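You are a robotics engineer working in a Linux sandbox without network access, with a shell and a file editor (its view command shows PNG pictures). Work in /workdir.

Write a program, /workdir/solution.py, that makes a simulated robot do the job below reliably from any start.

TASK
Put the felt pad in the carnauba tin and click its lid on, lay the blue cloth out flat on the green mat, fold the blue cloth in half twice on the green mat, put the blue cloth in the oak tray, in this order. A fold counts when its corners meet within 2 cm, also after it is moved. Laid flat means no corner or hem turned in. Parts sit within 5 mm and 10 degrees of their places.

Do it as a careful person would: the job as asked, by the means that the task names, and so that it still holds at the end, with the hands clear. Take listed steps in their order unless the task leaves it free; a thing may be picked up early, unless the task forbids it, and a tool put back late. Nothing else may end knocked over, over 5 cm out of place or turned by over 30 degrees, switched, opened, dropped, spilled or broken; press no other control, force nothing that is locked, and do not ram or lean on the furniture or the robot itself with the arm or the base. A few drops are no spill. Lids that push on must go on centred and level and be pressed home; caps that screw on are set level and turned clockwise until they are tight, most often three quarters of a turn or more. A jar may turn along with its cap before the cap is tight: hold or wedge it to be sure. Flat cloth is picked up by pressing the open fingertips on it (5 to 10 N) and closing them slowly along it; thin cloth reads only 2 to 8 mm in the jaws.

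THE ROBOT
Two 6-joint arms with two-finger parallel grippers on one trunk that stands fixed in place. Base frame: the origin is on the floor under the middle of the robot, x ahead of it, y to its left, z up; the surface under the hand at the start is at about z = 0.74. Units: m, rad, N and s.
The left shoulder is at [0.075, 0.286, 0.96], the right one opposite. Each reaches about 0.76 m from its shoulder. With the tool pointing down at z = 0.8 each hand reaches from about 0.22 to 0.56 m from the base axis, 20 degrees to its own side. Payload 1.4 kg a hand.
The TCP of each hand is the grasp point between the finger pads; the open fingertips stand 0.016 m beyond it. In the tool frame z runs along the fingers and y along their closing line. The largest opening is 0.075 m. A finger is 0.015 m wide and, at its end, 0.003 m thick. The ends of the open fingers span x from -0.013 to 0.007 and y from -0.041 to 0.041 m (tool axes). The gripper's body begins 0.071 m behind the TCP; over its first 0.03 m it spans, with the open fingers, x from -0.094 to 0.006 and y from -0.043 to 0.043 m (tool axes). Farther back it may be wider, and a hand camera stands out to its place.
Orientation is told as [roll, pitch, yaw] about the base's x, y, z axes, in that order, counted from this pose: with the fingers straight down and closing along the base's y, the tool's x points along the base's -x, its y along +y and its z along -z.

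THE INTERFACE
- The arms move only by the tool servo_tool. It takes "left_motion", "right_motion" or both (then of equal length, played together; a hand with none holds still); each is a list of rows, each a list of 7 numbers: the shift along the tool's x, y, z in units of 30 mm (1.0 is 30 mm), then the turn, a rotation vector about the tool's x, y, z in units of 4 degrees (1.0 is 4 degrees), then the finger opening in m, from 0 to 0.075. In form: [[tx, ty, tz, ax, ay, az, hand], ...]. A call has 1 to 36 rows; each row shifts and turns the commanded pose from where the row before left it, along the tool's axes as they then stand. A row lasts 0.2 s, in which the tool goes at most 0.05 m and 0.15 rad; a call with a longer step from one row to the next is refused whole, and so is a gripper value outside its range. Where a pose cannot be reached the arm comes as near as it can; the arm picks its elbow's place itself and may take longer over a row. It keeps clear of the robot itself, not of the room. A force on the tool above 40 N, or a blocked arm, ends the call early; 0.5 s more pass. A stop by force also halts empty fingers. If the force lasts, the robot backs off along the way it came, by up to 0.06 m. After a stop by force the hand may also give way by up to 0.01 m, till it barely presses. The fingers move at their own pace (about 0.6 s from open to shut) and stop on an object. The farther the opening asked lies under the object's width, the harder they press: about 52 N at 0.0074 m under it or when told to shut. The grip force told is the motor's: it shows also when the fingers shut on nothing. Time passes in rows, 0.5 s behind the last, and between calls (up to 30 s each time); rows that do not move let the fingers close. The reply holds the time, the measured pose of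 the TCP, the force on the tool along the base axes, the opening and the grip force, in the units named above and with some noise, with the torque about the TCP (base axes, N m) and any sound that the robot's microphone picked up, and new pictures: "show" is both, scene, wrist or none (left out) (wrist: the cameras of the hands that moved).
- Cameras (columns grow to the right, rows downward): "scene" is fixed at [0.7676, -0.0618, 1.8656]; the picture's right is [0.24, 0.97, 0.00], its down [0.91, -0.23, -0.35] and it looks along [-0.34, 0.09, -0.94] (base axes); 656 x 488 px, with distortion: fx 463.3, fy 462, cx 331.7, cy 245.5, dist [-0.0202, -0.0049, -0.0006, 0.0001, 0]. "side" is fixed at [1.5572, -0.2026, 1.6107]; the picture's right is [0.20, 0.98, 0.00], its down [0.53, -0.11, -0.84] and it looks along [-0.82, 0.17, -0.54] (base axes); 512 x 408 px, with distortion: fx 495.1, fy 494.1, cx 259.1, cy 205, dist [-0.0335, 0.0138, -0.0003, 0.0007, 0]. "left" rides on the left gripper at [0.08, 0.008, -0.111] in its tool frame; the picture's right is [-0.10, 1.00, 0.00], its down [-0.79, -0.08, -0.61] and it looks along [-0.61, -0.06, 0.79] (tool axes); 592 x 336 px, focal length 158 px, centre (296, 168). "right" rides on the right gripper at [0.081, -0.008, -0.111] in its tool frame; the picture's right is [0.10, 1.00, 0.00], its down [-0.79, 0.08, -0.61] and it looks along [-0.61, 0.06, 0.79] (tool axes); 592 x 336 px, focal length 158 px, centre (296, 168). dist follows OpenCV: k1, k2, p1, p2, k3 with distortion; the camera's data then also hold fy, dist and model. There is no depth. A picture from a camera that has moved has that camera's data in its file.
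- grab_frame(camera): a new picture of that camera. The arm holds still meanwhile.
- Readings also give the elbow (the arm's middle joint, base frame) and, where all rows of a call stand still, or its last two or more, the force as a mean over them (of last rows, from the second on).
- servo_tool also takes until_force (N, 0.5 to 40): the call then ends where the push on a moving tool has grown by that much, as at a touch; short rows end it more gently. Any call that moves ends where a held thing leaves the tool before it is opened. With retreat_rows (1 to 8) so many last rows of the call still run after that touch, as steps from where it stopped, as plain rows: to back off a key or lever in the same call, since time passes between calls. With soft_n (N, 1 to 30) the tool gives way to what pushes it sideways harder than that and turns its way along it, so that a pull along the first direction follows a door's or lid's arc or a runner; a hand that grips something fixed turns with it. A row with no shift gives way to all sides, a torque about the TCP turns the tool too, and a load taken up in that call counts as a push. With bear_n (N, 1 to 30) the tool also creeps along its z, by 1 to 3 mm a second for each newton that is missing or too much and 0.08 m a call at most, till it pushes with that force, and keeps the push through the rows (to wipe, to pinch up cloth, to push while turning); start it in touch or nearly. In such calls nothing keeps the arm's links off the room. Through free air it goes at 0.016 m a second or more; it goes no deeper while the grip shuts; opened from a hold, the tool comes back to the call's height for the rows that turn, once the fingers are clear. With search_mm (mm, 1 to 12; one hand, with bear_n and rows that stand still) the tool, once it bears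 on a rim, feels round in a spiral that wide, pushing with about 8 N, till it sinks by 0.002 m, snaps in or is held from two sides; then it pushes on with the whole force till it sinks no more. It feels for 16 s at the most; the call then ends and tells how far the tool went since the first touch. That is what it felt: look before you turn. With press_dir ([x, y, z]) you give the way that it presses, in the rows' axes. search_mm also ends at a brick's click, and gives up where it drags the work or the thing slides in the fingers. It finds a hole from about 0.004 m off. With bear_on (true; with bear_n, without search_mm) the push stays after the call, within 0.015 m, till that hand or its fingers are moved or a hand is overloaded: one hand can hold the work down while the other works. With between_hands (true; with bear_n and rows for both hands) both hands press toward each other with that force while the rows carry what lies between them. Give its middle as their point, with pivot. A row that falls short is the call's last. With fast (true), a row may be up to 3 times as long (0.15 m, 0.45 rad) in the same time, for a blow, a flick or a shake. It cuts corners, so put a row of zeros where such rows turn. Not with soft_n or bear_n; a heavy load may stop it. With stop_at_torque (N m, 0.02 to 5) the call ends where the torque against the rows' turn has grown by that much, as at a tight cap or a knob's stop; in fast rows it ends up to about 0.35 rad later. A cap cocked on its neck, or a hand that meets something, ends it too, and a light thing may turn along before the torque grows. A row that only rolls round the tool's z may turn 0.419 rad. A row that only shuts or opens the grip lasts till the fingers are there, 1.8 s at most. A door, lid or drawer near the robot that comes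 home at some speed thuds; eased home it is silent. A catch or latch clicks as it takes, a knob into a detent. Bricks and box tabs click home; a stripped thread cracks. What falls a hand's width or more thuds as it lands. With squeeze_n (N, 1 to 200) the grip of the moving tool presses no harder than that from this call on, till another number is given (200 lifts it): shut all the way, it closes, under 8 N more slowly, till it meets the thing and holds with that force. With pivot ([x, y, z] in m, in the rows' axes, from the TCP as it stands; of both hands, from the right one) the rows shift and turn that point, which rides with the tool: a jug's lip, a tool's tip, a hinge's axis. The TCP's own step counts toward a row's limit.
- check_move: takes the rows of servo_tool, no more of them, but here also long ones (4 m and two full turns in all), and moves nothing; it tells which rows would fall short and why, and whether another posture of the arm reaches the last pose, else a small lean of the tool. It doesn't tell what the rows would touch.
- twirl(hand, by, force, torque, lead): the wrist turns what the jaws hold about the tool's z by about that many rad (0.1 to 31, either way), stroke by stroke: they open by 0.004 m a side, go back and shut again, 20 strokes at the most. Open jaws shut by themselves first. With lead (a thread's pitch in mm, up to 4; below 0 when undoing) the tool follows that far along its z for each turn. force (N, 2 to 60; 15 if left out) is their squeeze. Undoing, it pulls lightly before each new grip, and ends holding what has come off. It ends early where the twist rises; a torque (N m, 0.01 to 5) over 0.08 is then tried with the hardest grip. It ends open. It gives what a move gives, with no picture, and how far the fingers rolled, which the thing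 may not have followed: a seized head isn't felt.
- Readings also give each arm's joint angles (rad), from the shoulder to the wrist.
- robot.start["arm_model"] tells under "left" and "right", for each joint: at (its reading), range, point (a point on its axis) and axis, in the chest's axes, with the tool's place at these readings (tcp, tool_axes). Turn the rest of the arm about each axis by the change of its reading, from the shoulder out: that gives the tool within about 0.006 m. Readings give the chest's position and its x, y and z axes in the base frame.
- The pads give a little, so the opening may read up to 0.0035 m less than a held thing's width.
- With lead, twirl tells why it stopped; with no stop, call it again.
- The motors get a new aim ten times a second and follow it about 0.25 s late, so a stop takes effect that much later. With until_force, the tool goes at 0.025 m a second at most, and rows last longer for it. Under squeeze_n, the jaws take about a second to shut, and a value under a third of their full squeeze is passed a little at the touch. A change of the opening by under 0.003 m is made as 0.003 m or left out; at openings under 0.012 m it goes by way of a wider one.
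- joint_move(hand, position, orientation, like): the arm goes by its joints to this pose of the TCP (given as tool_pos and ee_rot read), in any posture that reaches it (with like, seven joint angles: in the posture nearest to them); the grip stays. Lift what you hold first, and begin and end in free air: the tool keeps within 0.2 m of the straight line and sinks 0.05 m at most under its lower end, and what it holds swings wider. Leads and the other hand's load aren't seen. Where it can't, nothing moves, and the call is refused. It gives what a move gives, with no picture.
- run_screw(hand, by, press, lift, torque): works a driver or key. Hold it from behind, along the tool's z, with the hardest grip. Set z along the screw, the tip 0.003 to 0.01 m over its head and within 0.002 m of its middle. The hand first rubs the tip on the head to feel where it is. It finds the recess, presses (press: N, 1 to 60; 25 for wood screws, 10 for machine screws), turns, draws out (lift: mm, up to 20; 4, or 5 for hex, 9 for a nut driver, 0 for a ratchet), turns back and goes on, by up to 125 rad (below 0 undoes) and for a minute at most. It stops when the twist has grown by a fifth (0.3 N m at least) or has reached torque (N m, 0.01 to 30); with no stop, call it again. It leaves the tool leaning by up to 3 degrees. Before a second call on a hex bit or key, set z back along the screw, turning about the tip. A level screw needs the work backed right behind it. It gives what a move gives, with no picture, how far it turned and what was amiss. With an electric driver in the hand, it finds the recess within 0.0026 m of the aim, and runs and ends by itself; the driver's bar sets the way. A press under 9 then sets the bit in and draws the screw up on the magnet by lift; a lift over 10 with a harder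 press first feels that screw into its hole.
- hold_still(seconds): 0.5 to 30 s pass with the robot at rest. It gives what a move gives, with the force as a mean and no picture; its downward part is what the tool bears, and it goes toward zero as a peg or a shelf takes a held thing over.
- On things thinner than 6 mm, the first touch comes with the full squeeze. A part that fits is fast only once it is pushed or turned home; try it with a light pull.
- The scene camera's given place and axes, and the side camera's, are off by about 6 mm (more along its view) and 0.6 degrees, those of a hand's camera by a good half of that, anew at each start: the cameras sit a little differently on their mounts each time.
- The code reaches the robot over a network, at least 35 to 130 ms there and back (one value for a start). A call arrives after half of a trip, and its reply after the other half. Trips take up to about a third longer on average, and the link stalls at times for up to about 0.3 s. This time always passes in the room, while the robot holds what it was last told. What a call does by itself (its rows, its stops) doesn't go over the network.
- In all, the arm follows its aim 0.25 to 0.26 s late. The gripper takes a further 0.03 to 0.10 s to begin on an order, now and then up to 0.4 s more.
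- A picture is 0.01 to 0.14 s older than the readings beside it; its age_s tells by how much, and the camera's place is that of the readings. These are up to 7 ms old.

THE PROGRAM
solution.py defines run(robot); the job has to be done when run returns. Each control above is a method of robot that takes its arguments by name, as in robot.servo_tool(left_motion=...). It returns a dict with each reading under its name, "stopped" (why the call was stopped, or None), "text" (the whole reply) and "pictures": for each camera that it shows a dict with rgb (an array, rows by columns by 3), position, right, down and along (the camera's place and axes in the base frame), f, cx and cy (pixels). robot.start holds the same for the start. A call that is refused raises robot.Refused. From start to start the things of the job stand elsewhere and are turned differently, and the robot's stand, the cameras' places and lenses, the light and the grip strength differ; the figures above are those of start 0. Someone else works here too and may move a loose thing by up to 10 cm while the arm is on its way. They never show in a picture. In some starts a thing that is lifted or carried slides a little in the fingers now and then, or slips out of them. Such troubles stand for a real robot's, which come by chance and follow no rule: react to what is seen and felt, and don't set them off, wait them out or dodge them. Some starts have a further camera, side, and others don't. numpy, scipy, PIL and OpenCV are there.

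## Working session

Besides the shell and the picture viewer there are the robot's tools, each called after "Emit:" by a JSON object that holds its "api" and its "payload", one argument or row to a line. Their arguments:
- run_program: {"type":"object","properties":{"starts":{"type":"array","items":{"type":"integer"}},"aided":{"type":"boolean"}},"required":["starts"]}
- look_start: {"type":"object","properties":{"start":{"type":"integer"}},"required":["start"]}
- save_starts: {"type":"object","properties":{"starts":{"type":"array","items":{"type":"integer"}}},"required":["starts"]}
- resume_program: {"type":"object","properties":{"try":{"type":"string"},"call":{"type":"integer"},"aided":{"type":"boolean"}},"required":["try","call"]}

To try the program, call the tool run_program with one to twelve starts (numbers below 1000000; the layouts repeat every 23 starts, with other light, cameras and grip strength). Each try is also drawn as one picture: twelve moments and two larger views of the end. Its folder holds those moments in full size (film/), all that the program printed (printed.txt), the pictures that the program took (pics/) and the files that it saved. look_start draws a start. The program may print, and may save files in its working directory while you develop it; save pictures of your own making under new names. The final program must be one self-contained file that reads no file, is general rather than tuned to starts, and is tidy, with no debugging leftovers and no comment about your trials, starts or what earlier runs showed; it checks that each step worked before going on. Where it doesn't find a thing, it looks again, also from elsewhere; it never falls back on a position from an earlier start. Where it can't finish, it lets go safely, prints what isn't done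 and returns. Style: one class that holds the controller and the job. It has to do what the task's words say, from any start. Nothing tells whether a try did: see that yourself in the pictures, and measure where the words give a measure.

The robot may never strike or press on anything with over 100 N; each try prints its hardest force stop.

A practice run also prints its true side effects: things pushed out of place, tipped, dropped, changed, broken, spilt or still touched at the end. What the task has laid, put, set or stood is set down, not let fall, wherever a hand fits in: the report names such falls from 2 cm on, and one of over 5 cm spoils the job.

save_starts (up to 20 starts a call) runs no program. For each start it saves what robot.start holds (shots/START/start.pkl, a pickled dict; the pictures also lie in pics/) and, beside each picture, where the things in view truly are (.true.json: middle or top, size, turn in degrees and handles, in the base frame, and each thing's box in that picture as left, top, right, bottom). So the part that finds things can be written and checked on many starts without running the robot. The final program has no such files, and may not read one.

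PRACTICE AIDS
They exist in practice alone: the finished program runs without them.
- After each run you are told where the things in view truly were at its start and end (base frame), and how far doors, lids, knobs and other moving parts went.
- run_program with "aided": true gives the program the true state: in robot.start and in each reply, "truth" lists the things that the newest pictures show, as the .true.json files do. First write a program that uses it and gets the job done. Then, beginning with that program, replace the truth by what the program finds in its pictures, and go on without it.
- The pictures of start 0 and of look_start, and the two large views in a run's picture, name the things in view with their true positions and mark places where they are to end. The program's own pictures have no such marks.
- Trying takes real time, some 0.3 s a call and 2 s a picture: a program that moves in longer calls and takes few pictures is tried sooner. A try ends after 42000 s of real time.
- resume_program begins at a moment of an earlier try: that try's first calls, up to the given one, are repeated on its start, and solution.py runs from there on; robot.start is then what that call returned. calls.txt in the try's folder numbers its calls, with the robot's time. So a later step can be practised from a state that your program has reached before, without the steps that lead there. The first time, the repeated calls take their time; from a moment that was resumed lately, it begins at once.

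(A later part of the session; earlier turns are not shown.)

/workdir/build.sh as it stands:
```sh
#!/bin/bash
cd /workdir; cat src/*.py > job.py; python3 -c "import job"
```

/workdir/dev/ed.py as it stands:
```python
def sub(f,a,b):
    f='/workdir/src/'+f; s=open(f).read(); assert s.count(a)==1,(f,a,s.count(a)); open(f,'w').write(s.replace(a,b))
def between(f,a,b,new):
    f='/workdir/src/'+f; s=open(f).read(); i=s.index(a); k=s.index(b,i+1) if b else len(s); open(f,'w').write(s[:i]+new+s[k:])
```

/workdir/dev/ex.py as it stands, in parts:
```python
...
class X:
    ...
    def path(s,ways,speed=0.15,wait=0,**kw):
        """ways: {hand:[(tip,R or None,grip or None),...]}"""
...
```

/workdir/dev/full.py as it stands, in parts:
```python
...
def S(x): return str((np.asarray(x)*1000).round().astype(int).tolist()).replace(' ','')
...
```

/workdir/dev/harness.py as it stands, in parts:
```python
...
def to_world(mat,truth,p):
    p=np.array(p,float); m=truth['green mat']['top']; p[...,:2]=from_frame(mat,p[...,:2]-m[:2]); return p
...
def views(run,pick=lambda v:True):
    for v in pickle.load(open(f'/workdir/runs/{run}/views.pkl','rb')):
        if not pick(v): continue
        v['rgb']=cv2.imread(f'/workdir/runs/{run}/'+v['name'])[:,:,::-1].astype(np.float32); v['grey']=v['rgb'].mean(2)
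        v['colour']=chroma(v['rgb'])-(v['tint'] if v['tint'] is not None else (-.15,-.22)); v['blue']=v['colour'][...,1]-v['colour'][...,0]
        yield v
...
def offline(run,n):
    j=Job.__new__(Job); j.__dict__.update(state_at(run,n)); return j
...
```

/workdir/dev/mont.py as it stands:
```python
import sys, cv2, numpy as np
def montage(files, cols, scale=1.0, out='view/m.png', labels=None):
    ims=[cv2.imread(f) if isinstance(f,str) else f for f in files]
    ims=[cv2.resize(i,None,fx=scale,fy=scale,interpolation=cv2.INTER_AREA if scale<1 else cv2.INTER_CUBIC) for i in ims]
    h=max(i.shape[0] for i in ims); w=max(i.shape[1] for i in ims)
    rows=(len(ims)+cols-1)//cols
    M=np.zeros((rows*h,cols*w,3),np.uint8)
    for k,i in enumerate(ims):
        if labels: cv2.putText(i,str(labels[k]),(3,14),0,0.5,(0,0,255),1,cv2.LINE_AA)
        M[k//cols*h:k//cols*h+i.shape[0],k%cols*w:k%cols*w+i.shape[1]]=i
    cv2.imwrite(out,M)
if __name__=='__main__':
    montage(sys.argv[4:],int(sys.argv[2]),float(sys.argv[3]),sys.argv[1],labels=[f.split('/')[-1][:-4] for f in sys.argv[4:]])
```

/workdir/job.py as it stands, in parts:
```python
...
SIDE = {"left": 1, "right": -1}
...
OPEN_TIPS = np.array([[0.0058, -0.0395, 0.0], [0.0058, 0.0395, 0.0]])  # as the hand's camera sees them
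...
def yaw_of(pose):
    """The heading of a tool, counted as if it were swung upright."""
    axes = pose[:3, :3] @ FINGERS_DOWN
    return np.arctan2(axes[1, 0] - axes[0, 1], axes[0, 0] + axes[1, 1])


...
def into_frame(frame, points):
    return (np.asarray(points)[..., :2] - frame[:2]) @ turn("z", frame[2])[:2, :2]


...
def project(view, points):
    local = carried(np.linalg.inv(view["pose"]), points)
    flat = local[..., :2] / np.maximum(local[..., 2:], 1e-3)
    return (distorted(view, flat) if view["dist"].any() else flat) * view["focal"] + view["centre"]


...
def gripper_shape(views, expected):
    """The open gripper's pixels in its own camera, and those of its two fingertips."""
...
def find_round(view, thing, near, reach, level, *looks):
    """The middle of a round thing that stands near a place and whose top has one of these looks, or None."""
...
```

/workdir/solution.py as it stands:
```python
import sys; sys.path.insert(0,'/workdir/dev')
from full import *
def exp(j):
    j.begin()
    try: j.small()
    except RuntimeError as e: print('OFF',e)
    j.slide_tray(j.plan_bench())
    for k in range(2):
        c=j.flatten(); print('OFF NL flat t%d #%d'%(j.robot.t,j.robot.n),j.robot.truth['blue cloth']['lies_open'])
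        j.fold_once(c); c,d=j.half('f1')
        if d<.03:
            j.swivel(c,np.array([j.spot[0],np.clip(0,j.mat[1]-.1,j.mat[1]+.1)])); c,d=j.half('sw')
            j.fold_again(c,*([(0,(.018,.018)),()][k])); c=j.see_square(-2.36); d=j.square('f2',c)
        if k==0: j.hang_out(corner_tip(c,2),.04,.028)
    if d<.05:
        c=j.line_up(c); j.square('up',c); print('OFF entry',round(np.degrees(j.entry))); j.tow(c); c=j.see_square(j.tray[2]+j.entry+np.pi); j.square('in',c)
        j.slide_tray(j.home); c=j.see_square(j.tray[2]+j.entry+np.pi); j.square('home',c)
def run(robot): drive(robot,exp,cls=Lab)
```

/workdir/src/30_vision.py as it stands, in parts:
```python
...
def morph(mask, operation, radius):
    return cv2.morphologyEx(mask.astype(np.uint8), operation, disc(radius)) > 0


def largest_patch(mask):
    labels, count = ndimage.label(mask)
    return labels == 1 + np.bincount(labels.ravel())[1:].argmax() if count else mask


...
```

View /workdir/view/m.png

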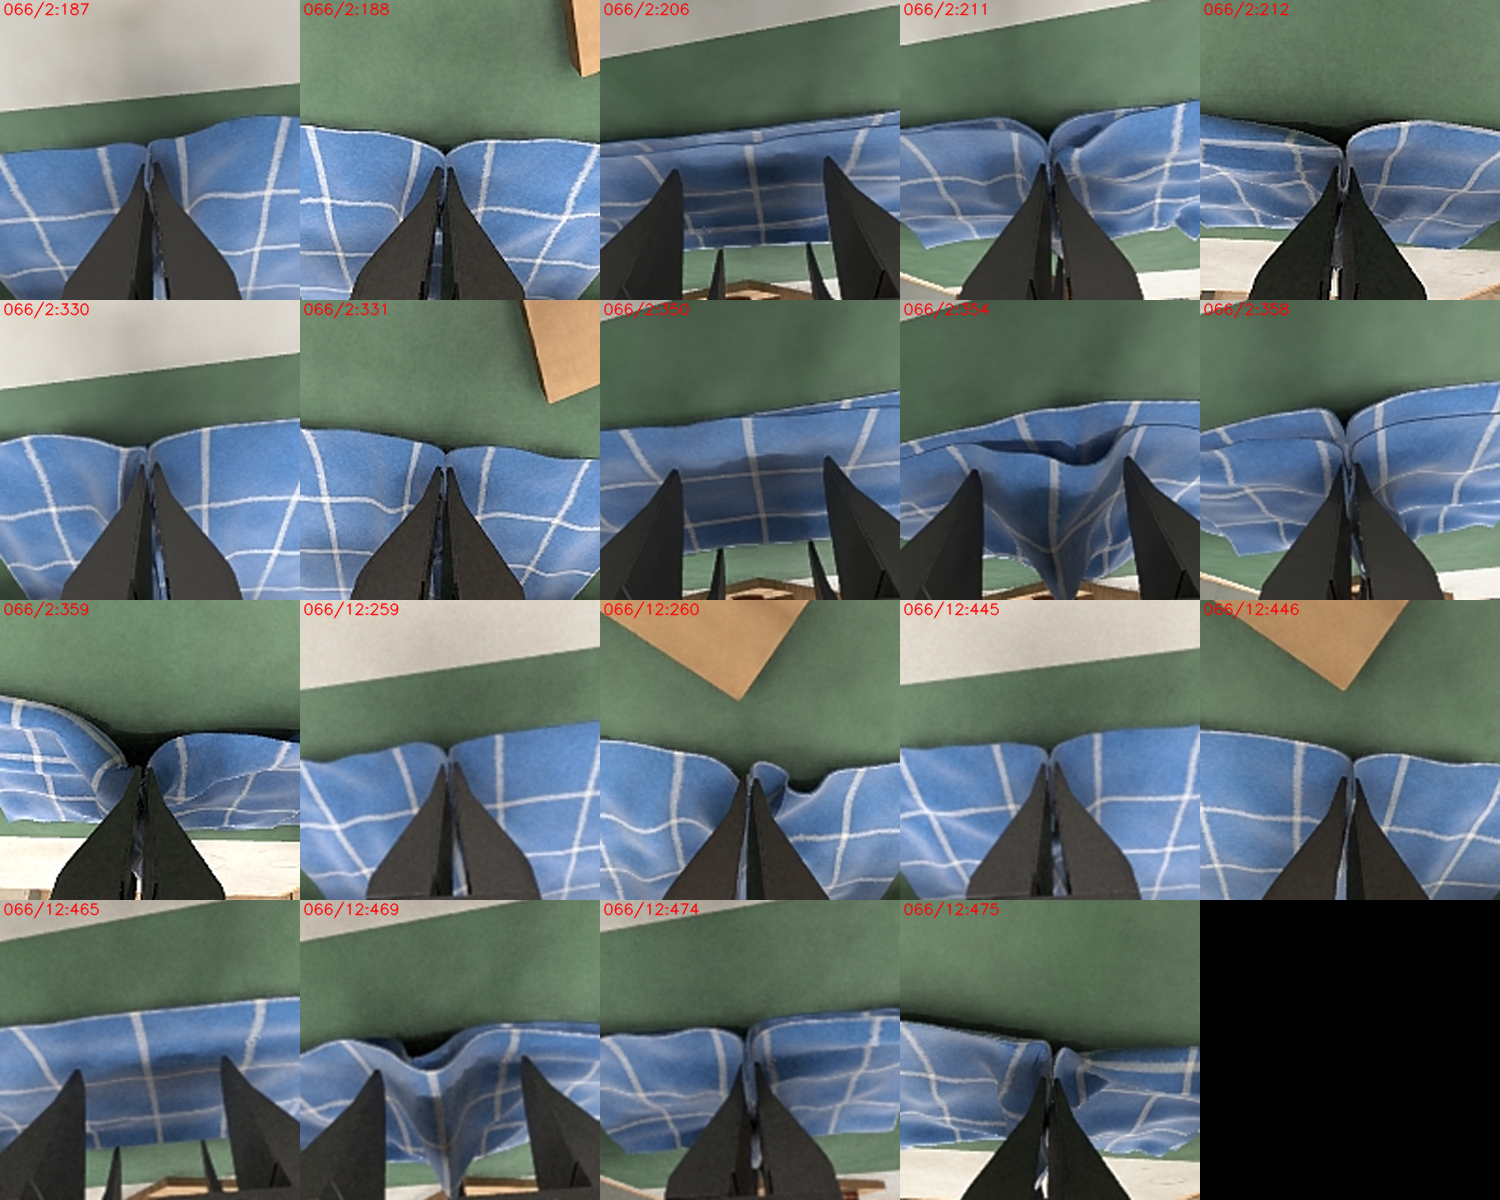

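```bash
cd /workdir; prev=""; for n in $(seq -w 035 063); do d=$(ls -d runs/${n}_* | head -1); h=$(md5sum < $d/solution.py); if [ "$h" != "$prev" ]; then echo "== code"; grep -v "^import\|^from\|^def run\|^def exp" $d/solution.py | cut -c1-330 | head -4; fi; prev=$h; echo "$n $(grep -h 'RESULT\|^OFF' $d/log.txt | tr '\n' ' ' | sed 's/OFF//g; s/, /,/g' | cut -c1-260)"; done; head -c 2500 dev/fold2.py
```

```text
== code
    c,_=four_corners(cloth_outline(j.look('scene','pre'),j.mat)); j.smooth(c); j.park(); j.scene=j.look('scene','pre'); c,_=four_corners(cloth_outline(j.scene,j.mat)); m=j.mat; x=max(.44,m[0]-.11)
    j.halve(halving_line(j.scene,c,True),np.array([x,j.spot[1]]),.1,.012,.036); c,a=rep(j,'f1')
    y=np.clip(0,m[1]-.1,m[1]+.1); yaw=bearing(c[1]+c[2]-c[0]-c[3]); j.steer(c.mean(0),yaw,np.array([j.spot[0],y]),np.pi/2-yaw); c,a2=rep(j,'f1')
    j.halve(halving_line(j.scene,c,True),np.array([x,y]),.45,.018,.046); c,b=rep(j,'f2')
035 RESULT f1 4/11 f1 4/12 f2 104 tray 109  
036 RESULT f1 4/16 f1 8/16 f2 16 tray 67  
== code
    c,_=four_corners(cloth_outline(j.look('scene','pre'),j.mat)); quickpad(j); j.smooth(c); j.park(); j.scene=j.look('scene','pre'); c,_=four_corners(cloth_outline(j.scene,j.mat)); m=j.mat; x=max(.44,m[0]-.11); tray(j)
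    j.halve(halving_line(j.scene,c,True),np.array([x,j.spot[1]]),.1,.012,.036); c,a=rep(j,'f1')
    y=np.clip(0,m[1]-.1,m[1]+.1); j.swivel(c,np.array([j.spot[0],y])); c,a2=rep(j,'f1')
    j.halve(halving_line(j.scene,c,True),np.array([x,y]),.45,.018,.046); c,b=rep(j,'f2')
037 RESULT EXC KeyError('carnauba wax tin') 
038 RESULT f1 6/16 f1 9/17 f2 60 steer 69 tray 72  
== code
    out=''; h='right'
    def C():
        j.look('left','pre'); t=j.corners(); k=np.argsort(t[:,1]); r,l=t[k[:2],:2].mean(0),t[k[2:],:2].mean(0); n=heading(bearing(l-r)-np.pi/2)
        return np.array([r-.16*n,r,l,l-.16*n]),n,[round(length(t[k[0]]-t[k[1]])*1000),round(length(t[k[2]]-t[k[3]])*1000)]
039 RESULT 0.018 0.046 10 12: w2.5 [6,16] [54,48] 
== code
k=int(os.path.basename(os.getcwd())[:3])-40
    j.scene=j.look('scene','pre'); c,_=four_corners(cloth_outline(j.scene,j.mat))
    j.pinch=lambda t,i,o,l,f: pinch2(j,t,i,o,l,*[(8,),(6,.05,5),(22,)][k])
    j.halve(halving_line(j.scene,c,True),np.array([.44,0]),.45,.018,.044); c,b=rep(j,'f2'); return b
040 
041 
042 
== code
k=run_no()-43
    j.scene=j.look('scene','pre'); c,_=four_corners(cloth_outline(j.scene,j.mat)); tips=halving_line(j.scene,c,True)
    if k<3: ridge(j,tips,force=((0,8),(4,8),(0,8))[k],lift=(.015,.015,.03)[k]); s=lay(j,np.array([.44,0]),release=k)
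    else: ridge(j,tips,inset=(.012,.012),lean=.1,seq=False); s=lay(j,np.array([.44,j.spot[1]]),release=k-3)
043  w [0.0,0.0021]  hang [[21,8,1],[29,6,19],[-11,-6,14],[-39,-8,1]] 71  laid [[27,-25,4],[-5,18,10],[-12,-9,3],[-10,17,1]] 56  open [[28,-25,4],[-5,18,9],[-12,-9,3],[-10,17,1]] 57  free [[28,-25,4],[-5,18,9],[-12,-9,3],[-10,17,1]] 57 RESULT [[28,-25,4],[-5,18,9]
044  w [0.0016,0.0021]  hang [[-32,5,-5],[-60,-4,0]]  laid [[-30,23,0],[-87,59,-5]]  open [[-33,24,0],[-87,59,-5]]  free [[-46,23,0],[-89,72,-5]] RESULT [[-46,23,0],[-89,72,-5]] 
045  w [0.0021,0.0019]  hang [[-26,-17,-27],[-59,1,0]]  laid [[7,3,-3],[-73,44,-4]]  open [[8,3,-3],[-73,44,-4]]  free [[8,3,-3],[-73,44,-4]] RESULT [[8,3,-3],[-73,44,-4]] 
046  w [0.0022,0.0022]  hang [[-22,-10,-11],[40,4,4]]  laid [[14,-8,-6],[1,7,3]]  open [[14,-7,-6],[2,7,3]]  free [[14,-7,-6],[2,7,3]] RESULT [[14,-7,-6],[2,7,3]] 
047  w [0.0024,0.0022]  hang [[-8,-7,-10],[31,2,6]]  laid [[12,-7,-7],[1,5,3]]  open [[12,-8,-7],[1,5,3]]  free [[12,-8,-7],[1,5,3]] RESULT [[12,-8,-7],[1,5,3]] 
048  w [0.0022,0.0022]  hang [[-10,-7,-9],[33,4,6]]  laid [[14,-7,-6],[0,7,2]]  open [[13,-7,-6],[0,7,2]]  free [[13,-7,-6],[0,7,2]] RESULT [[13,-7,-6],[0,7,2]] 
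== code
k=run_no()-49
F1=[dict(slow=12),dict(force=(3,3)),dict(opening=(.052,.052)),dict(opening=(.052,.052),slow=12,force=(4,4)),dict(opening=(.072,.072),slow=12,force=(4,4))]
F2=[dict(seq=False,slow=12,opening=(.05,.05)),dict(opening=(.05,.05),force=(0,8),inset=(.012,.028)),dict(seq=False,opening=(.072,.072),slow=12),dict(opening=(.05,.05),force=(6,6),inset=(.028,.008),slow=12),dict(seq=False,opening=(.056,.056),slow=12,force=(3,3))]
    j.scene=j.look('scene','pre'); c,_=four_corners(cloth_outline(j.scene,j.mat))
049  w 1.9 1.9  drop 151 146 138 148  free [[13,-7,-6],[1,6,2]]  w 8.4 3.4  drop 179 134 154 182  free [[30,-44,24],[-18,29,3],[-9,40,1],[-3,-26,18]] 96 RESULT None 
050  w 2.2 2.1  drop 150 144 138 147  free [[11,-7,-7],[1,6,2]]  w 3.4 1.9  drop 156 127 145 153  free [[11,-4,6],[-14,6,4],[-3,-2,1],[5,1,4]] 27 RESULT None 
051  w 8.9 2.5  drop 138 131 131 149  free [[13,-9,-6],[0,6,2]]  w 3.6 3.4  drop 147 121 135 139  free [[14,-9,8],[-9,4,6],[-4,2,1],[0,4,5]] 27 RESULT None 
052  w 8.3 2.9  drop 140 137 130 146  free [[10,-8,-7],[1,6,3]]  w 7.9 2.7  drop 202 129 149 202  free [[-38,-10,0],[-55,-11,-8]] RESULT None 
053  w 2.4 2.4  drop 136 130 132 135  free [[0,0,-5],[1,0,1]]  w 8.5 3.4  drop 137 126 130 155  free [[5,1,4],[-1,-1,6],[-21,12,1],[16,-11,6]] 44 RESULT None 
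== code
k=run_no()-54
    j.scene=j.look('scene','pre'); c,_=four_corners(cloth_outline(j.scene,j.mat)); T=halving_line(j.scene,c,True)
    if k==0: arch(j,T); clasp(j,T)
    if k==1: ridge(j,T,opening=(.04,.072),force=(0,4),inset=(.028,.008),slow=12,lift=.05)
054  fed [35,-33]  w 7.8 3.7  drop 145 116 142 145  free [[8,-6,8],[-13,3,6],[0,2,1],[6,0,5]] 24 RESULT None 
055  w 4.0 3.0  drop 122 115 123 121  free [[4,-1,6],[-2,-2,10],[-4,1,1],[2,3,4]] 10 RESULT None 
056  w 3.7 3.4  drop 138 124 137 139  free [[4,-4,9],[-4,-1,9],[-4,4,1],[4,1,5]] 13 RESULT None 
== code
k=run_no()-57
    c=sq(j,'f2'); tray(j); t=j.tray[2]+np.pi/4
    steer(j,c.mean(0),j.tray[:2]+.31*heading(t),wrapped(t-bearing(c[2]-c[0]))); c=sq(j,'slid')
    if k==0:
057  f2 [[4,-3,8],[-4,-2,8],[-4,3,0],[4,2,4]] 13  slid [[4,-3,8],[-4,-2,8],[-4,4,0],[4,2,4]] 13  turned [[4,-3,7],[-4,-2,8],[-3,4,0],[4,1,4]] 12  back [[3,-3,8],[-4,-2,8],[-4,4,0],[4,2,4]] 13  w 0.0046  tray [[4,-4,6],[-6,-3,7],[-1,6,0],[3,1,4]] 13 RESULT None 
058  f2 [[4,-3,8],[-4,-2,8],[-4,3,0],[4,2,4]] 13  slid [[4,-3,8],[-4,-2,8],[-3,4,0],[3,2,4]] 13  w 0.0063  tray [[8,-10,6],[-7,-8,7],[-3,13,0],[2,5,4]] 26 RESULT None 
059  f2 [[4,-3,8],[-4,-2,8],[-4,3,0],[4,2,4]] 13  slid [[4,-4,8],[-4,-2,8],[-4,4,0],[4,1,4]] 13  w 0.0034  tray [[5,-7,6],[-5,-6,7],[-3,9,0],[2,4,5]] 19 RESULT None 
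== code
k=run_no()-60
    c=sq(j,'f2'); tray(j); t=j.tray[2]+np.pi/4
    if k<2: tow2(j,c,corner_tip(c,0),j.tray[:2],*[(.012,.04),(.028,.044)][k])
    else:
060  f2 [[4,-4,8],[-4,-2,8],[-4,4,0],[4,1,4]] 13  w 0.0032  tray [[4,-8,7],[-1,-6,9],[-5,9,0],[2,5,5]] 20 RESULT None 
061  f2 [[4,-4,8],[-4,-2,8],[-4,4,0],[4,1,4]] 13  w 0.0036  tray [[4,-8,7],[-4,-5,8],[-3,9,0],[3,5,5]] 19 RESULT None 
062  f2 [[4,-4,8],[-4,-2,8],[-4,4,0],[4,1,4]] 13  slid [[4,-4,7],[-4,-2,8],[-4,4,0],[4,1,3]] 13  w 0.0034  tray [[6,-2,10],[-14,-14,7],[4,10,0],[4,7,6]] 31 RESULT None 
063  f2 [[4,-4,8],[-4,-2,8],[-4,4,0],[4,1,4]] 13  slid [[4,-4,7],[-4,-2,8],[-4,4,0],[4,1,3]] 13  w 0.0034  tray [[4,1,11],[-8,-26,7],[2,13,0],[1,11,6]] 41 RESULT None 
from fold1 import *
def run_no(): return int(os.path.basename(os.getcwd())[:3])
def offs(j,tag,cam='left'):
    j.look(cam,tag); t=j.corners(); D=length(t[:,None]-t)
    if D.max()>.15:
        pr=sorted([(a,b) for a in range(4) for b in range(a) if D[a,b]<.12],key=lambda p:-t[p[0],1]); s=str([((t[a]-t[b])*1000).round().astype(int).tolist() for a,b in pr])
    else: s=str(((t-at_height(t.mean(0),TABLE))*1000).round().astype(int).tolist())+' %.0f'%(D.max()*1000)
    print('OFF',tag,s.replace(', ',',')); return s.replace(', ',',')
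def ridge(j,tips,inset=(.018,.018),opening=(.036,.036),lean=.45,force=(8,8),lift=.015,seq=True,slow=2,squeeze=200):
    G={h:j.grip_at(h,tips[h],i,lean) for h,i in zip(SIDE,inset)}; u=unit(G['right'][:3,3]-G['left'][:3,3]); far=length(G['right'][:3,3]-G['left'][:3,3])>.2
    j.travel({h:shifted(g,.05*UP-(0 if far else .055)*SIDE[h]*u) for h,g in G.items()},opening=opening[1],height=TABLE+.08); j.sweep(raised(G,.017)); j.settle(raised(G,.014),within=.002,tries=2)
    R,L=G['right'],G['left']; j.look('left','over')
    if seq:
        j.go('right',R,pushing('right',R,-force[1]*UP),rows=2); j.go('right',None,opening=0.,rows=slow,squeeze_n=squeeze); j.go('right',R,shifted(R,lift*UP),rows=2); j.look('left','one')
        if force[0]>0: j.go('left',L,pushing('left',L,-force[0]*UP),rows=2,opening=opening[0])
        else: j.go('left',shifted(L,.004*UP),rows=2)
        j.go('left',None,opening=0.,rows=slow,squeeze_n=squeeze)
    else:
        j.sweep(G,{h:pushing(h,G[h],-f*UP) for h,f in zip(SIDE,force)},rows=2); j.sweep(dict.fromkeys(G),opening=0.,rows=slow,squeeze_n=squeeze); j.sweep(G,rows=2)
    j.sweep(raised(G,.02),rows=2); j.look('left','two'); j.look('right','two'); j.grips.update(G); print('OFF w',*['%.1f'%(j.width(h)*1000) for h in SIDE])
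def lay(j,middle,tilt=.7,slack=0.,zend=.012):
    way=[(middle+[rest-CLOTH/4+.008,0],max(height,zend)) for rest,height in laying(CLOTH/2)]
    gap=line_between(j.grips)[2]-slack; j.hoist(way[0][0],gap,way[0][1]); j.look('left','hang'); print('OFF drop',*((np.mean([j.tip(h)[2] for h in SIDE])-j.corners()[:,2])*1000).round().astype(int))
    j.carry([j.lined_up(p,np.pi/2,gap,h,tilt) for p,h in way],.12); j.let_go(*SIDE,opening=.024); return offs(j,'free')
def arch(j,tips,half=.056,feed=.025,force=6,lean=.7,off=.012):
    m=(tips['left'].place+tips['right'].place)/2; u=tips['right'].inward; e=heading(bearing(u)-np.pi/2)
    def st(d): return {h:j.reaching(h,at_height(m+s*d*e+s*off*u,TABLE+.003),lea
```

```bash
cd /workdir; grep -h "^fit" runs/066_start6/log.txt; cat > dev/tp.py <<'E'
import sys,glob; sys.path.insert(0,'/workdir/dev')
from harness import *
from mont import montage
L=[]
for r in sorted(glob.glob('runs/06[456]_*')):
    r=r[5:]; j=offline(r,30); s=r
    for h in SIDE:
        V=list(views(r,lambda v:v['camera']==h and v['tag']=='calibrate'))[1:]
        e=project({**V[0],'pose':j.mount[h]},OPEN_TIPS); m,t=gripper_shape(V,e); d=t-e; s+=' %s %s'%(h[0],d.round(1).ravel())
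        if abs(d[0]-d[1]).max()>2.5 or abs(d).max()>7:
            g=np.percentile([v['grey'] for v in V],70,axis=0); im=cv2.cvtColor(g.astype(np.uint8),8); im[m,2]=120; im=cv2.resize(im,None,fx=3,fy=3)
            for p in t: cv2.circle(im,tuple((p*3+1).astype(int)),3,(0,255,0))
            L.append((im[240:600,600:1200],r+h))
    print(s)
montage([x[0] for x in L][:6],3,1,labels=[x[1] for x in L][:6])
E
python3 dev/tp.py | sed 's/  */ /g'
```

```text
fit left px 0.5632658939278854 cpu 0.4 [ 0.3  1.4 -1.2  0.2  1.5 -0.7  1.2 -0.6 -0.6 -0.9  0.3 -0.7 -1.3 -2.1  1.8 -0.5  4.2  3.1 -7.1  0.5 -0.5  2.7]
fit right px 0.1640876689676943 cpu 0.2 [-0.9  0.7  0.8  0.3 -2.1  1.8  0.1  0.2  0.1  0.2 -0.2  0.2  0.4 -0.9 -0.4 -1.5  0.8  0.5  0.7 -0.3  0.3  0.6]
064_start1 l [ 0.1 -0.4 -0.2 -0.4] r [-1.6 0.1 -1.1 0.3]
064_start10 l [ 2. -2.6 0.9 -2.2] r [2.9 1.9 1.1 1.7]
064_start13 l [4.1 3. 3.6 3.7] r [ 0.3 4. -1.5 3.5]
064_start16 l [ 5.3 -0. -5.5 2. ] r [-4.9 0. -4.6 -0.4]
064_start18 l [ 3.3 -3. 3.4 -2.6] r [-2. -3.4 -2.9 -3. ]
064_start19 l [-1.4 -1. -0.5 -0.2] r [ 1.1 -1.1 1.6 -1.7]
064_start2 l [-0.3 -1.6 -0.2 -1.6] r [-3.9 0.5 -4.1 0.2]
064_start21 l [-2.1 -1.2 2.8 -1.8] r [-1.3 2. 1. 2.6]
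064_start22 l [-3.9 -1. -5.7 -0.8] r [-3.3 -2.3 -2. -2.4]
064_start4 l [ 1.1 -0.2 -0.3 -0.4] r [-0.8 2.7 -2.3 2.6]
064_start5 l [-2.8 -0.2 0.3 -0.3] r [-8.5 -2.3 -4.4 -2.7]
064_start7 l [-0.3 1.7 -0.4 2. ] r [-1.1 -4.1 0.1 -4.3]
065_start1 l [ 0.2 -0.4 -0.2 -0.4] r [-1.6 0.1 -0.8 0.8]
065_start11 l [2.7 0.7 0.8 0.9] r [-0.2 0.9 2.7 1.2]
065_start12 l [ 0.3 -2. -2.4 -1.9] r [-4.2 5.6 0.8 6.9]
065_start14 l [-0.8 3.7 -2.4 3.3] r [ 1.5 -1.7 3.8 -1.7]
065_start16 l [ 6.6 -0. -5.6 2. ] r [-4.9 0. -4.6 -0.4]
065_start17 l [ 0.7 -1.6 -0.6 -1. ] r [1.5 0.2 4.6 0.8]
065_start2 l [-0.3 -1.6 -0.2 -1.6] r [-3.9 0.5 -4.1 0.2]
065_start21 l [-2.1 -1.2 2.8 -1.8] r [-1.3 2. 1. 2.6]
065_start3 l [-3.6 2.6 -6.7 2.5] r [ 0.7 6.2 -1.6 6.4]
065_start6 l [-1.3 -2.4 0.6 -2.6] r [-3.5 -1.8 -1.7 -2. ]
065_start8 l [-5.1 -0.4 -2.7 -0.6] r [ 0.2 -2.2 2.4 -1.8]
065_start9 l [-1.5 2.2 -1. 2.4] r [ 3. -0.1 2. -0.7]
066_start0 l [-0.4 -0.7 0.7 -1.5] r [-7. -4. -3. -2.9]
066_start1 l [ 0.2 -0.4 -0.2 -0.4] r [-1.6 0.1 -1.1 0.3]
066_start11 l [2.7 0.7 0.8 0.9] r [-0.2 0.9 2.7 1.2]
066_start12 l [ 0.4 -2. -2.4 -1.9] r [-4.3 5.8 0.8 6.9]
066_start16 l [ 5.5 -0. -5.6 2. ] r [-4.9 0. -4.6 -0.4]
066_start2 l [-0.3 -1.6 -0.2 -1.6] r [-3.9 0.5 -4.1 0.2]
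066_start21 l [-2.1 -1.2 2.8 -1.8] r [-1.3 2. 1. 2.6]
066_start4 l [ 1.1 -0.2 -0.3 -0.4] r [-0.9 2.7 -2.3 2.9]
066_start6 l [ -1.3 -2.4 -18.1 -3.9] r [-3.6 -1.8 -1.6 -2. ]
066_start7 l [-0.3 1.7 -0.4 1.7] r [-1.1 -4.1 0.1 -4.3]
```

View /workdir/view/m.png

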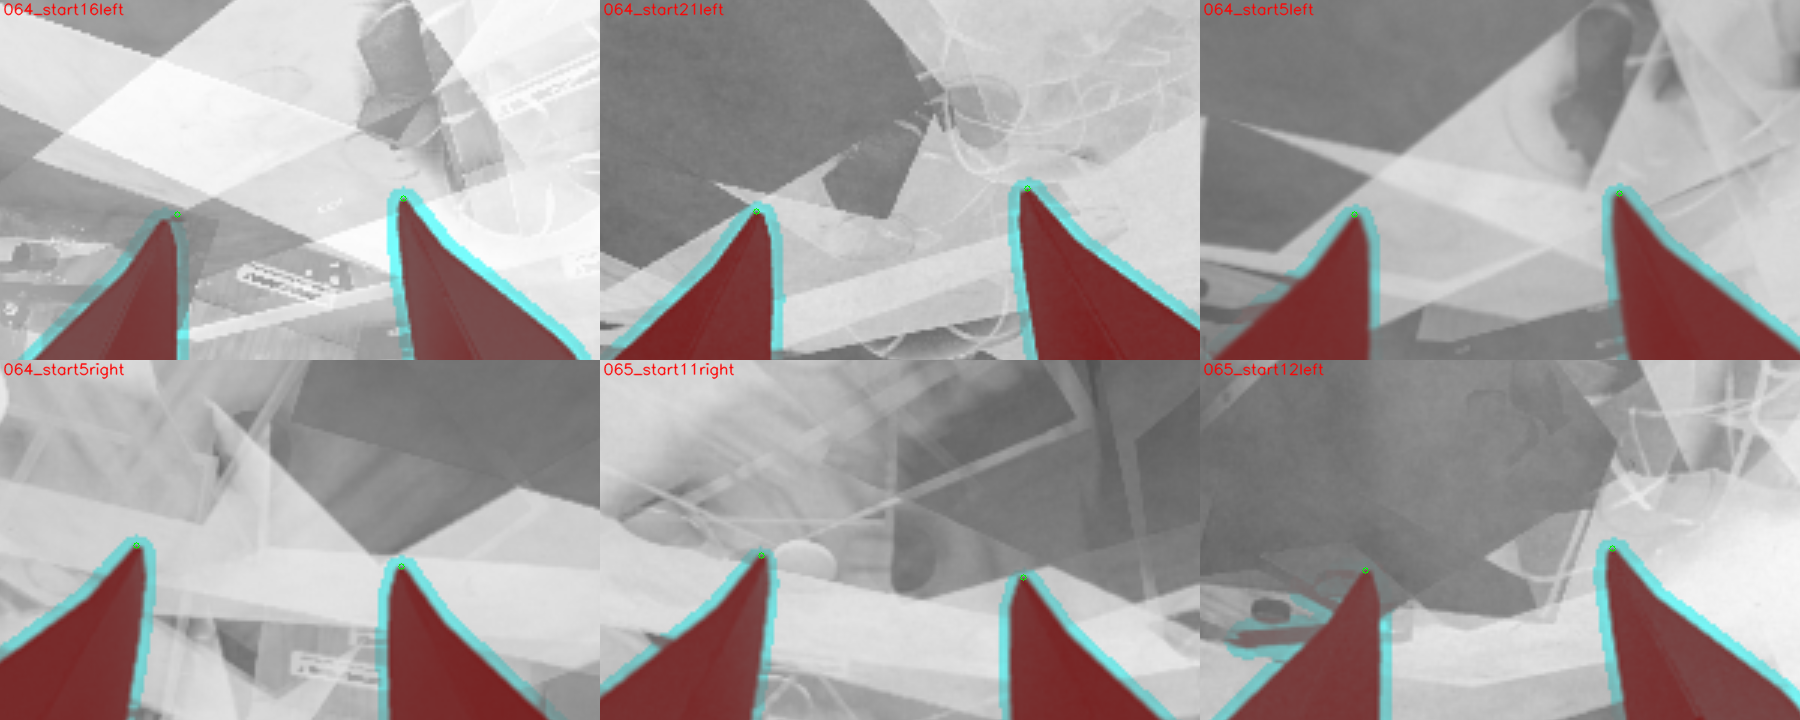

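```bash
cd /workdir/dev; python3 - <<'E'
from ed import *
between('30_vision.py','def gripper_shape',None,'''def gripper_shape(views, expected):
    """The open gripper's pixels in its own camera, and those of its two fingertips."""
    ends, levels = [], []
    for view, (column, row) in product(views, expected.astype(int)):
        patch = cv2.resize(view["grey"][row - 18:row + 29, column - 20:column + 21], None, fx=4, fy=4,
                           interpolation=cv2.INTER_CUBIC)
        levels.append((np.percentile(patch[-20:], 10) + np.percentile(patch[:50], 25)) / 2)
        rows, columns = np.nonzero(largest_patch(patch <= levels[-1]))
        end = np.array([columns[rows < rows.min() + 6].mean() + 0.5, rows.min()])
        ends.append(end / 4 - 0.5 + [column - 20, row - 18])
    grey = np.percentile([view["grey"] for view in views], 70, axis=0)
    body = largest_patch(morph(grey < np.median(levels), cv2.MORPH_OPEN, 1))
    return morph(ndimage.binary_fill_holes(body), cv2.MORPH_DILATE, 4), np.median(np.reshape(ends, (-1, 2, 2)), axis=0)

''')
E
cd ..; ./build.sh; sed -i 's/if abs(d\[0\]-d\[1\]).max()>2.5 or abs(d).max()>7:/s+=" %d"%(m.sum()\/1000)\n        if r in("064_start16","066_start6","065_start12"):/' dev/tp.py; python3 dev/tp.py | sed 's/  */ /g' | grep -v "^065_start\(1\|2\|21\|16\|11\|12\) \|^064_start\(1\|2\|21\|4\|7\) "; grep -n "release_pad\|withdraw\|fetch\|bring\|settle\|OFF pad" runs/066_start1/log.txt | head -18 | cut -c1-150;  grep -n "release_pad\|withdraw\|fetch\|bring\|settle\|OFF pad" runs/066_start4/log.txt | head -20 | cut -c1-150; cat dev/wv.py
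```

```text
064_start10 l [ 1.8 -2.6 0.9 -2.2] 22 r [2.9 1.9 1.1 1.7] 22
064_start13 l [4. 3. 3.6 3.7] 23 r [ 0.2 3.7 -1.2 3.5] 22
064_start16 l [ 0.5 0.5 -5.5 2. ] 22 r [-5. 0. -4.6 -0.4] 24
064_start18 l [ 3.3 -3. 3.4 -2.6] 14 r [-2. -3.4 -2.9 -3. ] 24
064_start19 l [-1.5 -1. -0.5 -0.2] 24 r [ 1. -1.1 1.7 -1.4] 23
064_start22 l [-3.9 -1. -5.7 -0.8] 24 r [-3.3 -2.3 -1.9 -2.4] 23
064_start5 l [-2.8 -0.4 0.3 -0.3] 24 r [-8.5 -2.3 -4.3 -2.7] 26
065_start14 l [-0.8 3.5 -2.3 3.6] 17 r [ 1.5 -1.5 3.8 -1.7] 24
065_start17 l [ 0.7 -1.3 -0.7 -1. ] 12 r [1.5 0.4 4.6 0.6] 24
065_start3 l [-3.7 2.6 -6.8 2.5] 21 r [ 0.7 6.4 -1.5 6.6] 21
065_start6 l [-1.3 -2.4 0.7 -2.4] 19 r [-3.7 -1.8 -1.6 -1.8] 24
065_start8 l [-5.2 -0.2 -2.6 -0.8] 20 r [ 0.2 -2. 2.5 -1.5] 24
065_start9 l [-1.6 2.4 -1. 2.6] 23 r [ 3. -3.6 2.1 -0.9] 23
066_start0 l [-0.4 -0.7 0.6 -1.3] 23 r [-7. -4. -3. -2.9] 25
066_start1 l [ 0.1 -0.7 -0.2 -0.4] 22 r [-1.6 0.4 -0.8 0.3] 23
066_start11 l [2.7 0.4 0.8 0.9] 21 r [-0.1 0.9 2.7 0.9] 24
066_start12 l [ 0.4 -2. -2.4 -1.9] 21 r [-4.2 5.8 0.8 6.9] 26
066_start16 l [ 0.5 -0.5 -5.5 2. ] 21 r [-5. 0. -4.7 -0.4] 24
066_start2 l [-0.4 -1.4 -0.2 -1.6] 24 r [-4. 0.5 -4.1 0.2] 24
066_start21 l [-2.2 -1.5 2.7 -1.8] 27 r [-1.2 1.7 1.1 1.8] 24
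066_start4 l [ 1. -0.7 -0.1 -0.2] 22 r [-0.9 2.7 -2. 2.6] 21
066_start6 l [-1.3 -2.4 0.6 -2.4] 24 r [-3.7 -2.1 -1.7 -1.8] 24
066_start7 l [-0.3 2. -0.4 2.2] 18 r [-1.1 -4.3 0.1 -4.3] 24
12:#27 t35+3.7 fetch r[ 0.478 -0.494  0.783] F[0 0 0] w55.0 g0 
13:#29 t36+1.1 settle r[ 0.472 -0.491  0.772] F[1 0 1] w55.0 g0 
14:#30 t37+1.0 settle r[ 0.474 -0.491  0.764] F[0 0 0] w55.0 g0 
15:#31 t38+1.0 settle r[ 0.473 -0.491  0.761] F[0 0 0] w55.0 g0 
16:#32 t40+1.8 fetch r[ 0.473 -0.49   0.759] F[ 3 -2  1] w35.8 g8 
17:#33 t41+1.0 fetch r[ 0.471 -0.491  0.787] F[ 2 -2 -1] w34.6 g9 
18:#34 t44+2.6 bring r[ 0.363 -0.572  0.811] F[2 0 0] w34.6 g10 
19:#36 t45+1.1 settle r[ 0.373 -0.58   0.809] F[-1  1  0] w34.6 g9 
20:#37 t46+1.0 settle r[ 0.374 -0.58   0.805] F[1 0 0] w34.6 g10 
21:#38 t47+1.0 settle r[ 0.375 -0.581  0.804] F[0 0 1] w34.6 g9 
22:#39 t48+1.0 settle r[ 0.376 -0.581  0.801] F[0 0 1] w34.6 g10 
23:#40 t49+1.0 settle r[ 0.377 -0.582  0.8  ] F[ 0 -1  4] w34.6 g9 
24:#41 t50+1.4 release_pad r[ 0.376 -0.581  0.801] F[-1  0 -1] w48.3 g0 
27:OFF pad t53 [-2,2,19]
29:#47 t59+3.5 fetch r[ 0.439 -0.638  0.788] F[0 0 1] w72.0 g0 
30:#49 t60+1.2 settle r[ 0.436 -0.633  0.774] F[ 0 -1  0] w72.0 g0 
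31:#50 t61+1.0 settle r[ 0.436 -0.633  0.774] F[-2  3  0] w72.0 g0 
32:#51 t62+1.0 settle r[ 0.439 -0.635  0.778] F[-2  0 -1] w72.0 g0 
12:#27 t38+4.4 fetch r[ 0.496 -0.288  0.784] F[1 0 1] w55.0 g0 
13:#29 t39+1.3 settle r[ 0.488 -0.29   0.773] F[1 0 0] w55.0 g0 
14:#30 t40+1.0 settle r[ 0.487 -0.29   0.772] F[0 1 0] w55.0 g0 
15:#31 t41+1.0 settle r[ 0.488 -0.292  0.763] F[0 0 1] w55.0 g0 
16:#32 t42+1.0 settle r[ 0.488 -0.292  0.761] F[-1 -1  0] w55.0 g0 
17:#33 t44+2.0 fetch r[ 0.487 -0.291  0.76 ] F[2 0 0] w35.5 g10 
18:#34 t45+1.0 fetch r[ 0.487 -0.292  0.788] F[ 0  1 -1] w33.8 g10 
19:#35 t48+2.5 bring r[ 0.589 -0.199  0.814] F[-2  0 -1] w33.8 g10 
20:#37 t49+1.1 settle r[ 0.601 -0.194  0.806] F[-3  0  0] w33.8 g10 
21:#38 t50+1.0 settle r[ 0.605 -0.194  0.806] F[-2  0 -1] w33.8 g10 
22:#39 t51+1.1 settle r[ 0.603 -0.196  0.802] F[1 0 0] w33.8 g10 
23:#40 t52+1.0 settle r[ 0.604 -0.196  0.801] F[ 0 -1  0] w33.8 g10 
24:#41 t53+1.0 settle r[ 0.607 -0.196  0.8  ] F[-1 -1  0] w33.8 g10 
25:#42 t54+1.0 release_pad r[ 0.607 -0.196  0.798] F[-2  0  0] w47.9 g0 
29:OFF pad t59 [19,4,30]
31:#50 t69+5.0 fetch r[ 0.516 -0.142  0.789] F[1 1 0] w71.8 g0 
32:#52 t70+1.2 settle r[ 0.51  -0.145  0.776] F[0 0 0] w71.8 g0 
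33:#53 t71+1.0 settle r[ 0.51  -0.144  0.764] F[0 0 0] w71.8 g0 
34:#54 t72+1.0 settle r[ 0.51  -0.145  0.763] F[-1  0  0] w71.8 g0 
35:#55 t73+1.5 fetch r[ 0.511 -0.145  0.763] F[-1  0  1] w55.9 g55 
# wrist crops: python3 dev/wv.py regex cols scale runs...
import sys; sys.path.insert(0,'/workdir/dev')
from harness import *
from mont import montage
L=[(v['rgb'][60:230,196:396,::-1].astype(np.uint8).copy(),f"{r[:3]}:{v['n']}{v['tag']}") for r in sys.argv[4:] for v in views(r,lambda v:v['camera'] in SIDE and re.fullmatch(sys.argv[1],v['tag']))]
montage([x[0] for x in L],int(sys.argv[2]),float(sys.argv[3]),labels=[x[1] for x in L])
```

```bash
cd /workdir; python3 - <<'E'
import sys; sys.path.insert(0,'/workdir/dev')
from harness import *
from mont import montage
L=[(v['rgb'][40:210,196:396,::-1].astype(np.uint8).copy(),f"{r[9:]}:{v['n']}{v['tag']}") for r in ('066_start1','066_start4','066_start0') for v in list(views(r,lambda v:v['camera']=='right' and 22<v['n']<48 and v['tag'] in('see_tin','bring','fetch')))[:4]]
montage([x[0] for x in L],4,1.9,labels=[x[1] for x in L])
E
grep -n "release_pad\|withdraw\|fetch\|bring\|settle\|OFF pad" runs/066_start0/log.txt | head -14 | cut -c1-150; grep -h "release_pad" runs/06[56]_*/log.txt | cut -c1-100 | awk '{print $(NF-5),$(NF-4),$(NF-3),$(NF-2)}' | tr '\n' ';'
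```

```text
12:#27 t35+3.5 fetch r[ 0.366 -0.431  0.783] F[ 1 -1  0] w55.0 g0 
13:#29 t37+1.2 settle r[ 0.363 -0.428  0.773] F[0 0 0] w55.0 g0 
14:#30 t38+1.0 settle r[ 0.363 -0.428  0.771] F[-1  0  1] w55.0 g0 
15:#31 t39+1.0 settle r[ 0.365 -0.429  0.762] F[ 0 -1  0] w55.0 g0 
16:#32 t40+1.0 settle r[ 0.363 -0.427  0.76 ] F[ 0 -1  0] w55.0 g0 
17:#33 t42+2.4 fetch r[ 0.363 -0.427  0.76 ] F[0 0 0] w34.9 g12 
18:#34 t43+1.0 fetch r[ 0.362 -0.428  0.788] F[ 0  1 -1] w34.3 g10 
19:#35 t45+2.2 bring r[ 0.499 -0.446  0.814] F[-1  0 -1] w34.3 g11 
20:#37 t46+1.2 settle r[ 0.5   -0.447  0.808] F[-2  0  1] w34.3 g10 
21:#38 t47+0.9 settle r[ 0.5   -0.447  0.806] F[ 0 -2 -1] w34.3 g10 
22:#39 t48+1.0 settle r[ 0.499 -0.447  0.796] F[0 0 0] w34.3 g10 
23:#40 t49+1.0 release_pad r[ 0.499 -0.447  0.794] F[-1  0  0] w48.4 g0 
26:OFF pad t52 [-1,-2,8]
28:#46 t60+4.1 fetch r[ 0.495 -0.352  0.785] F[1 0 1] w72.0 g0 
0.795] F[0 0 0];0.798] F[1 0 1];0.793] F[-1 0 0];0.794] F[0 0 0];F[ 0 -1 0];0.792] F[0 1 1];F[ 0 -1 -1];0.795] F[0 0 0];0.793] F[0 0 0];0.792] F[1 0 0];F[ 0 0 -1];0.794] F[0 0 0];0.794] F[-1 0 0];0.801] F[-1 0 -1];0.792] F[0 0 1];0.795] F[-1 0 0];0.794] F[0 0 0];0.794] F[0 1 0];0.793] F[0 0 0];0.798] F[-2 0 0];0.793] F[0 0 1];F[ 2 -1 0];
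```

View /workdir/view/m.png

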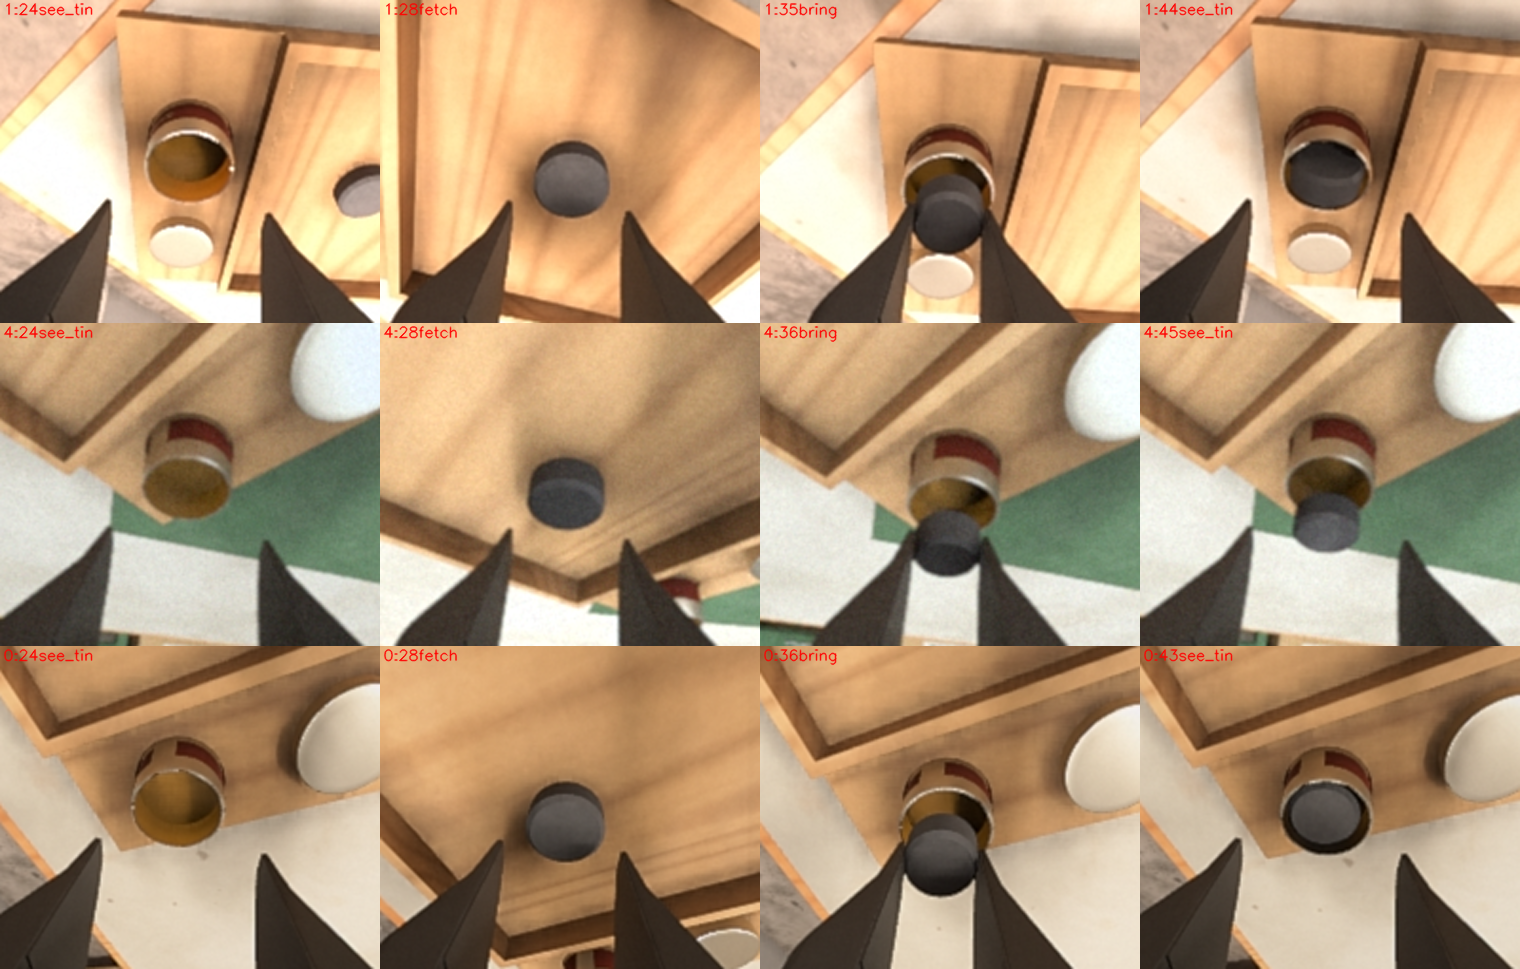

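```bash
cd /workdir; cat > dev/pe.py <<'E'
import sys,glob; sys.path.insert(0,'/workdir/dev')
from full import *
for r in sorted(glob.glob('runs/06[56]_*')):
    r=r[5:]; v=next(views(r,lambda v:v['tag']=='bring')); j=offline(r,v['n']); P=v['hands']['right']; tip=P[:3,3]; f=np.r_[0,0,yaw_of(P)]
    T=lambda n: to_world(v['mat'],v['truth'],v['truth'][n]['centre']); pad,tin=T('felt pad'),T('carnauba wax tin')
    m=find_round(v,PAD,tip,.015,tip[2]-.012,'felt','metal'); t2=find_round(v,TIN,j.tin,.01,LEDGE_TOP,'felt','metal','wax',None)
    print(r[1:3]+r[8:],'lean %.2f'%np.arccos(-P[2,2]),'miss uncorrected',S(into_frame(f,pad[:2]-tin[:2]+j.tin-tip[:2])),'corr',None if m is None else S(into_frame(f,tip[:2]-m)),'dz',S(pad[2]-tip[2]),'t2',None if t2 is None else S(into_frame(f,t2-j.tin)))
E
python3 dev/pe.py
```

```text
65t1 lean 0.09 miss uncorrected [-1,1] corr None dz 0 t2 [1,0]
65t11 lean 0.14 miss uncorrected [-3,2] corr None dz -8 t2 [0,-1]
65t12 lean 0.10 miss uncorrected [1,-2] corr None dz -1 t2 [0,1]
65t14 lean 0.11 miss uncorrected [1,-1] corr None dz 0 t2 [1,1]
65t16 lean 0.17 miss uncorrected [1,0] corr None dz 1 t2 [2,0]
65t17 lean 0.31 miss uncorrected [2,-1] corr None dz -2 t2 [1,2]
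65t2 lean 0.09 miss uncorrected [2,-1] corr None dz -1 t2 [0,-1]
65t21 lean 0.09 miss uncorrected [3,3] corr None dz -1 t2 [2,-2]
65t3 lean 0.11 miss uncorrected [2,3] corr None dz -1 t2 [1,-2]
65t6 lean 0.19 miss uncorrected [-1,1] corr None dz 1 t2 [1,-1]
65t8 lean 0.10 miss uncorrected [2,1] corr None dz -4 t2 [0,-1]
65t9 lean 0.11 miss uncorrected [0,1] corr None dz -1 t2 [2,0]
66t0 lean 0.10 miss uncorrected [0,-2] corr None dz -1 t2 [1,1]
66t1 lean 0.09 miss uncorrected [0,1] corr [15,2] dz -2 t2 [1,-1]
66t11 lean 0.14 miss uncorrected [-2,2] corr None dz -6 t2 [0,-1]
66t12 lean 0.10 miss uncorrected [0,-2] corr None dz -1 t2 [1,2]
66t16 lean 0.17 miss uncorrected [1,0] corr None dz 0 t2 [3,0]
66t2 lean 0.09 miss uncorrected [2,0] corr None dz -1 t2 [0,0]
66t21 lean 0.09 miss uncorrected [3,2] corr None dz -1 t2 [1,0]
66t4 lean 0.42 miss uncorrected [2,-1] corr [14,-1] dz 0 t2 [2,1]
66t6 lean 0.23 miss uncorrected [0,2] corr None dz 0 t2 [2,-1]
66t7 lean 0.46 miss uncorrected [7,-2] corr [-8,-1] dz -6 t2 [0,2]
```

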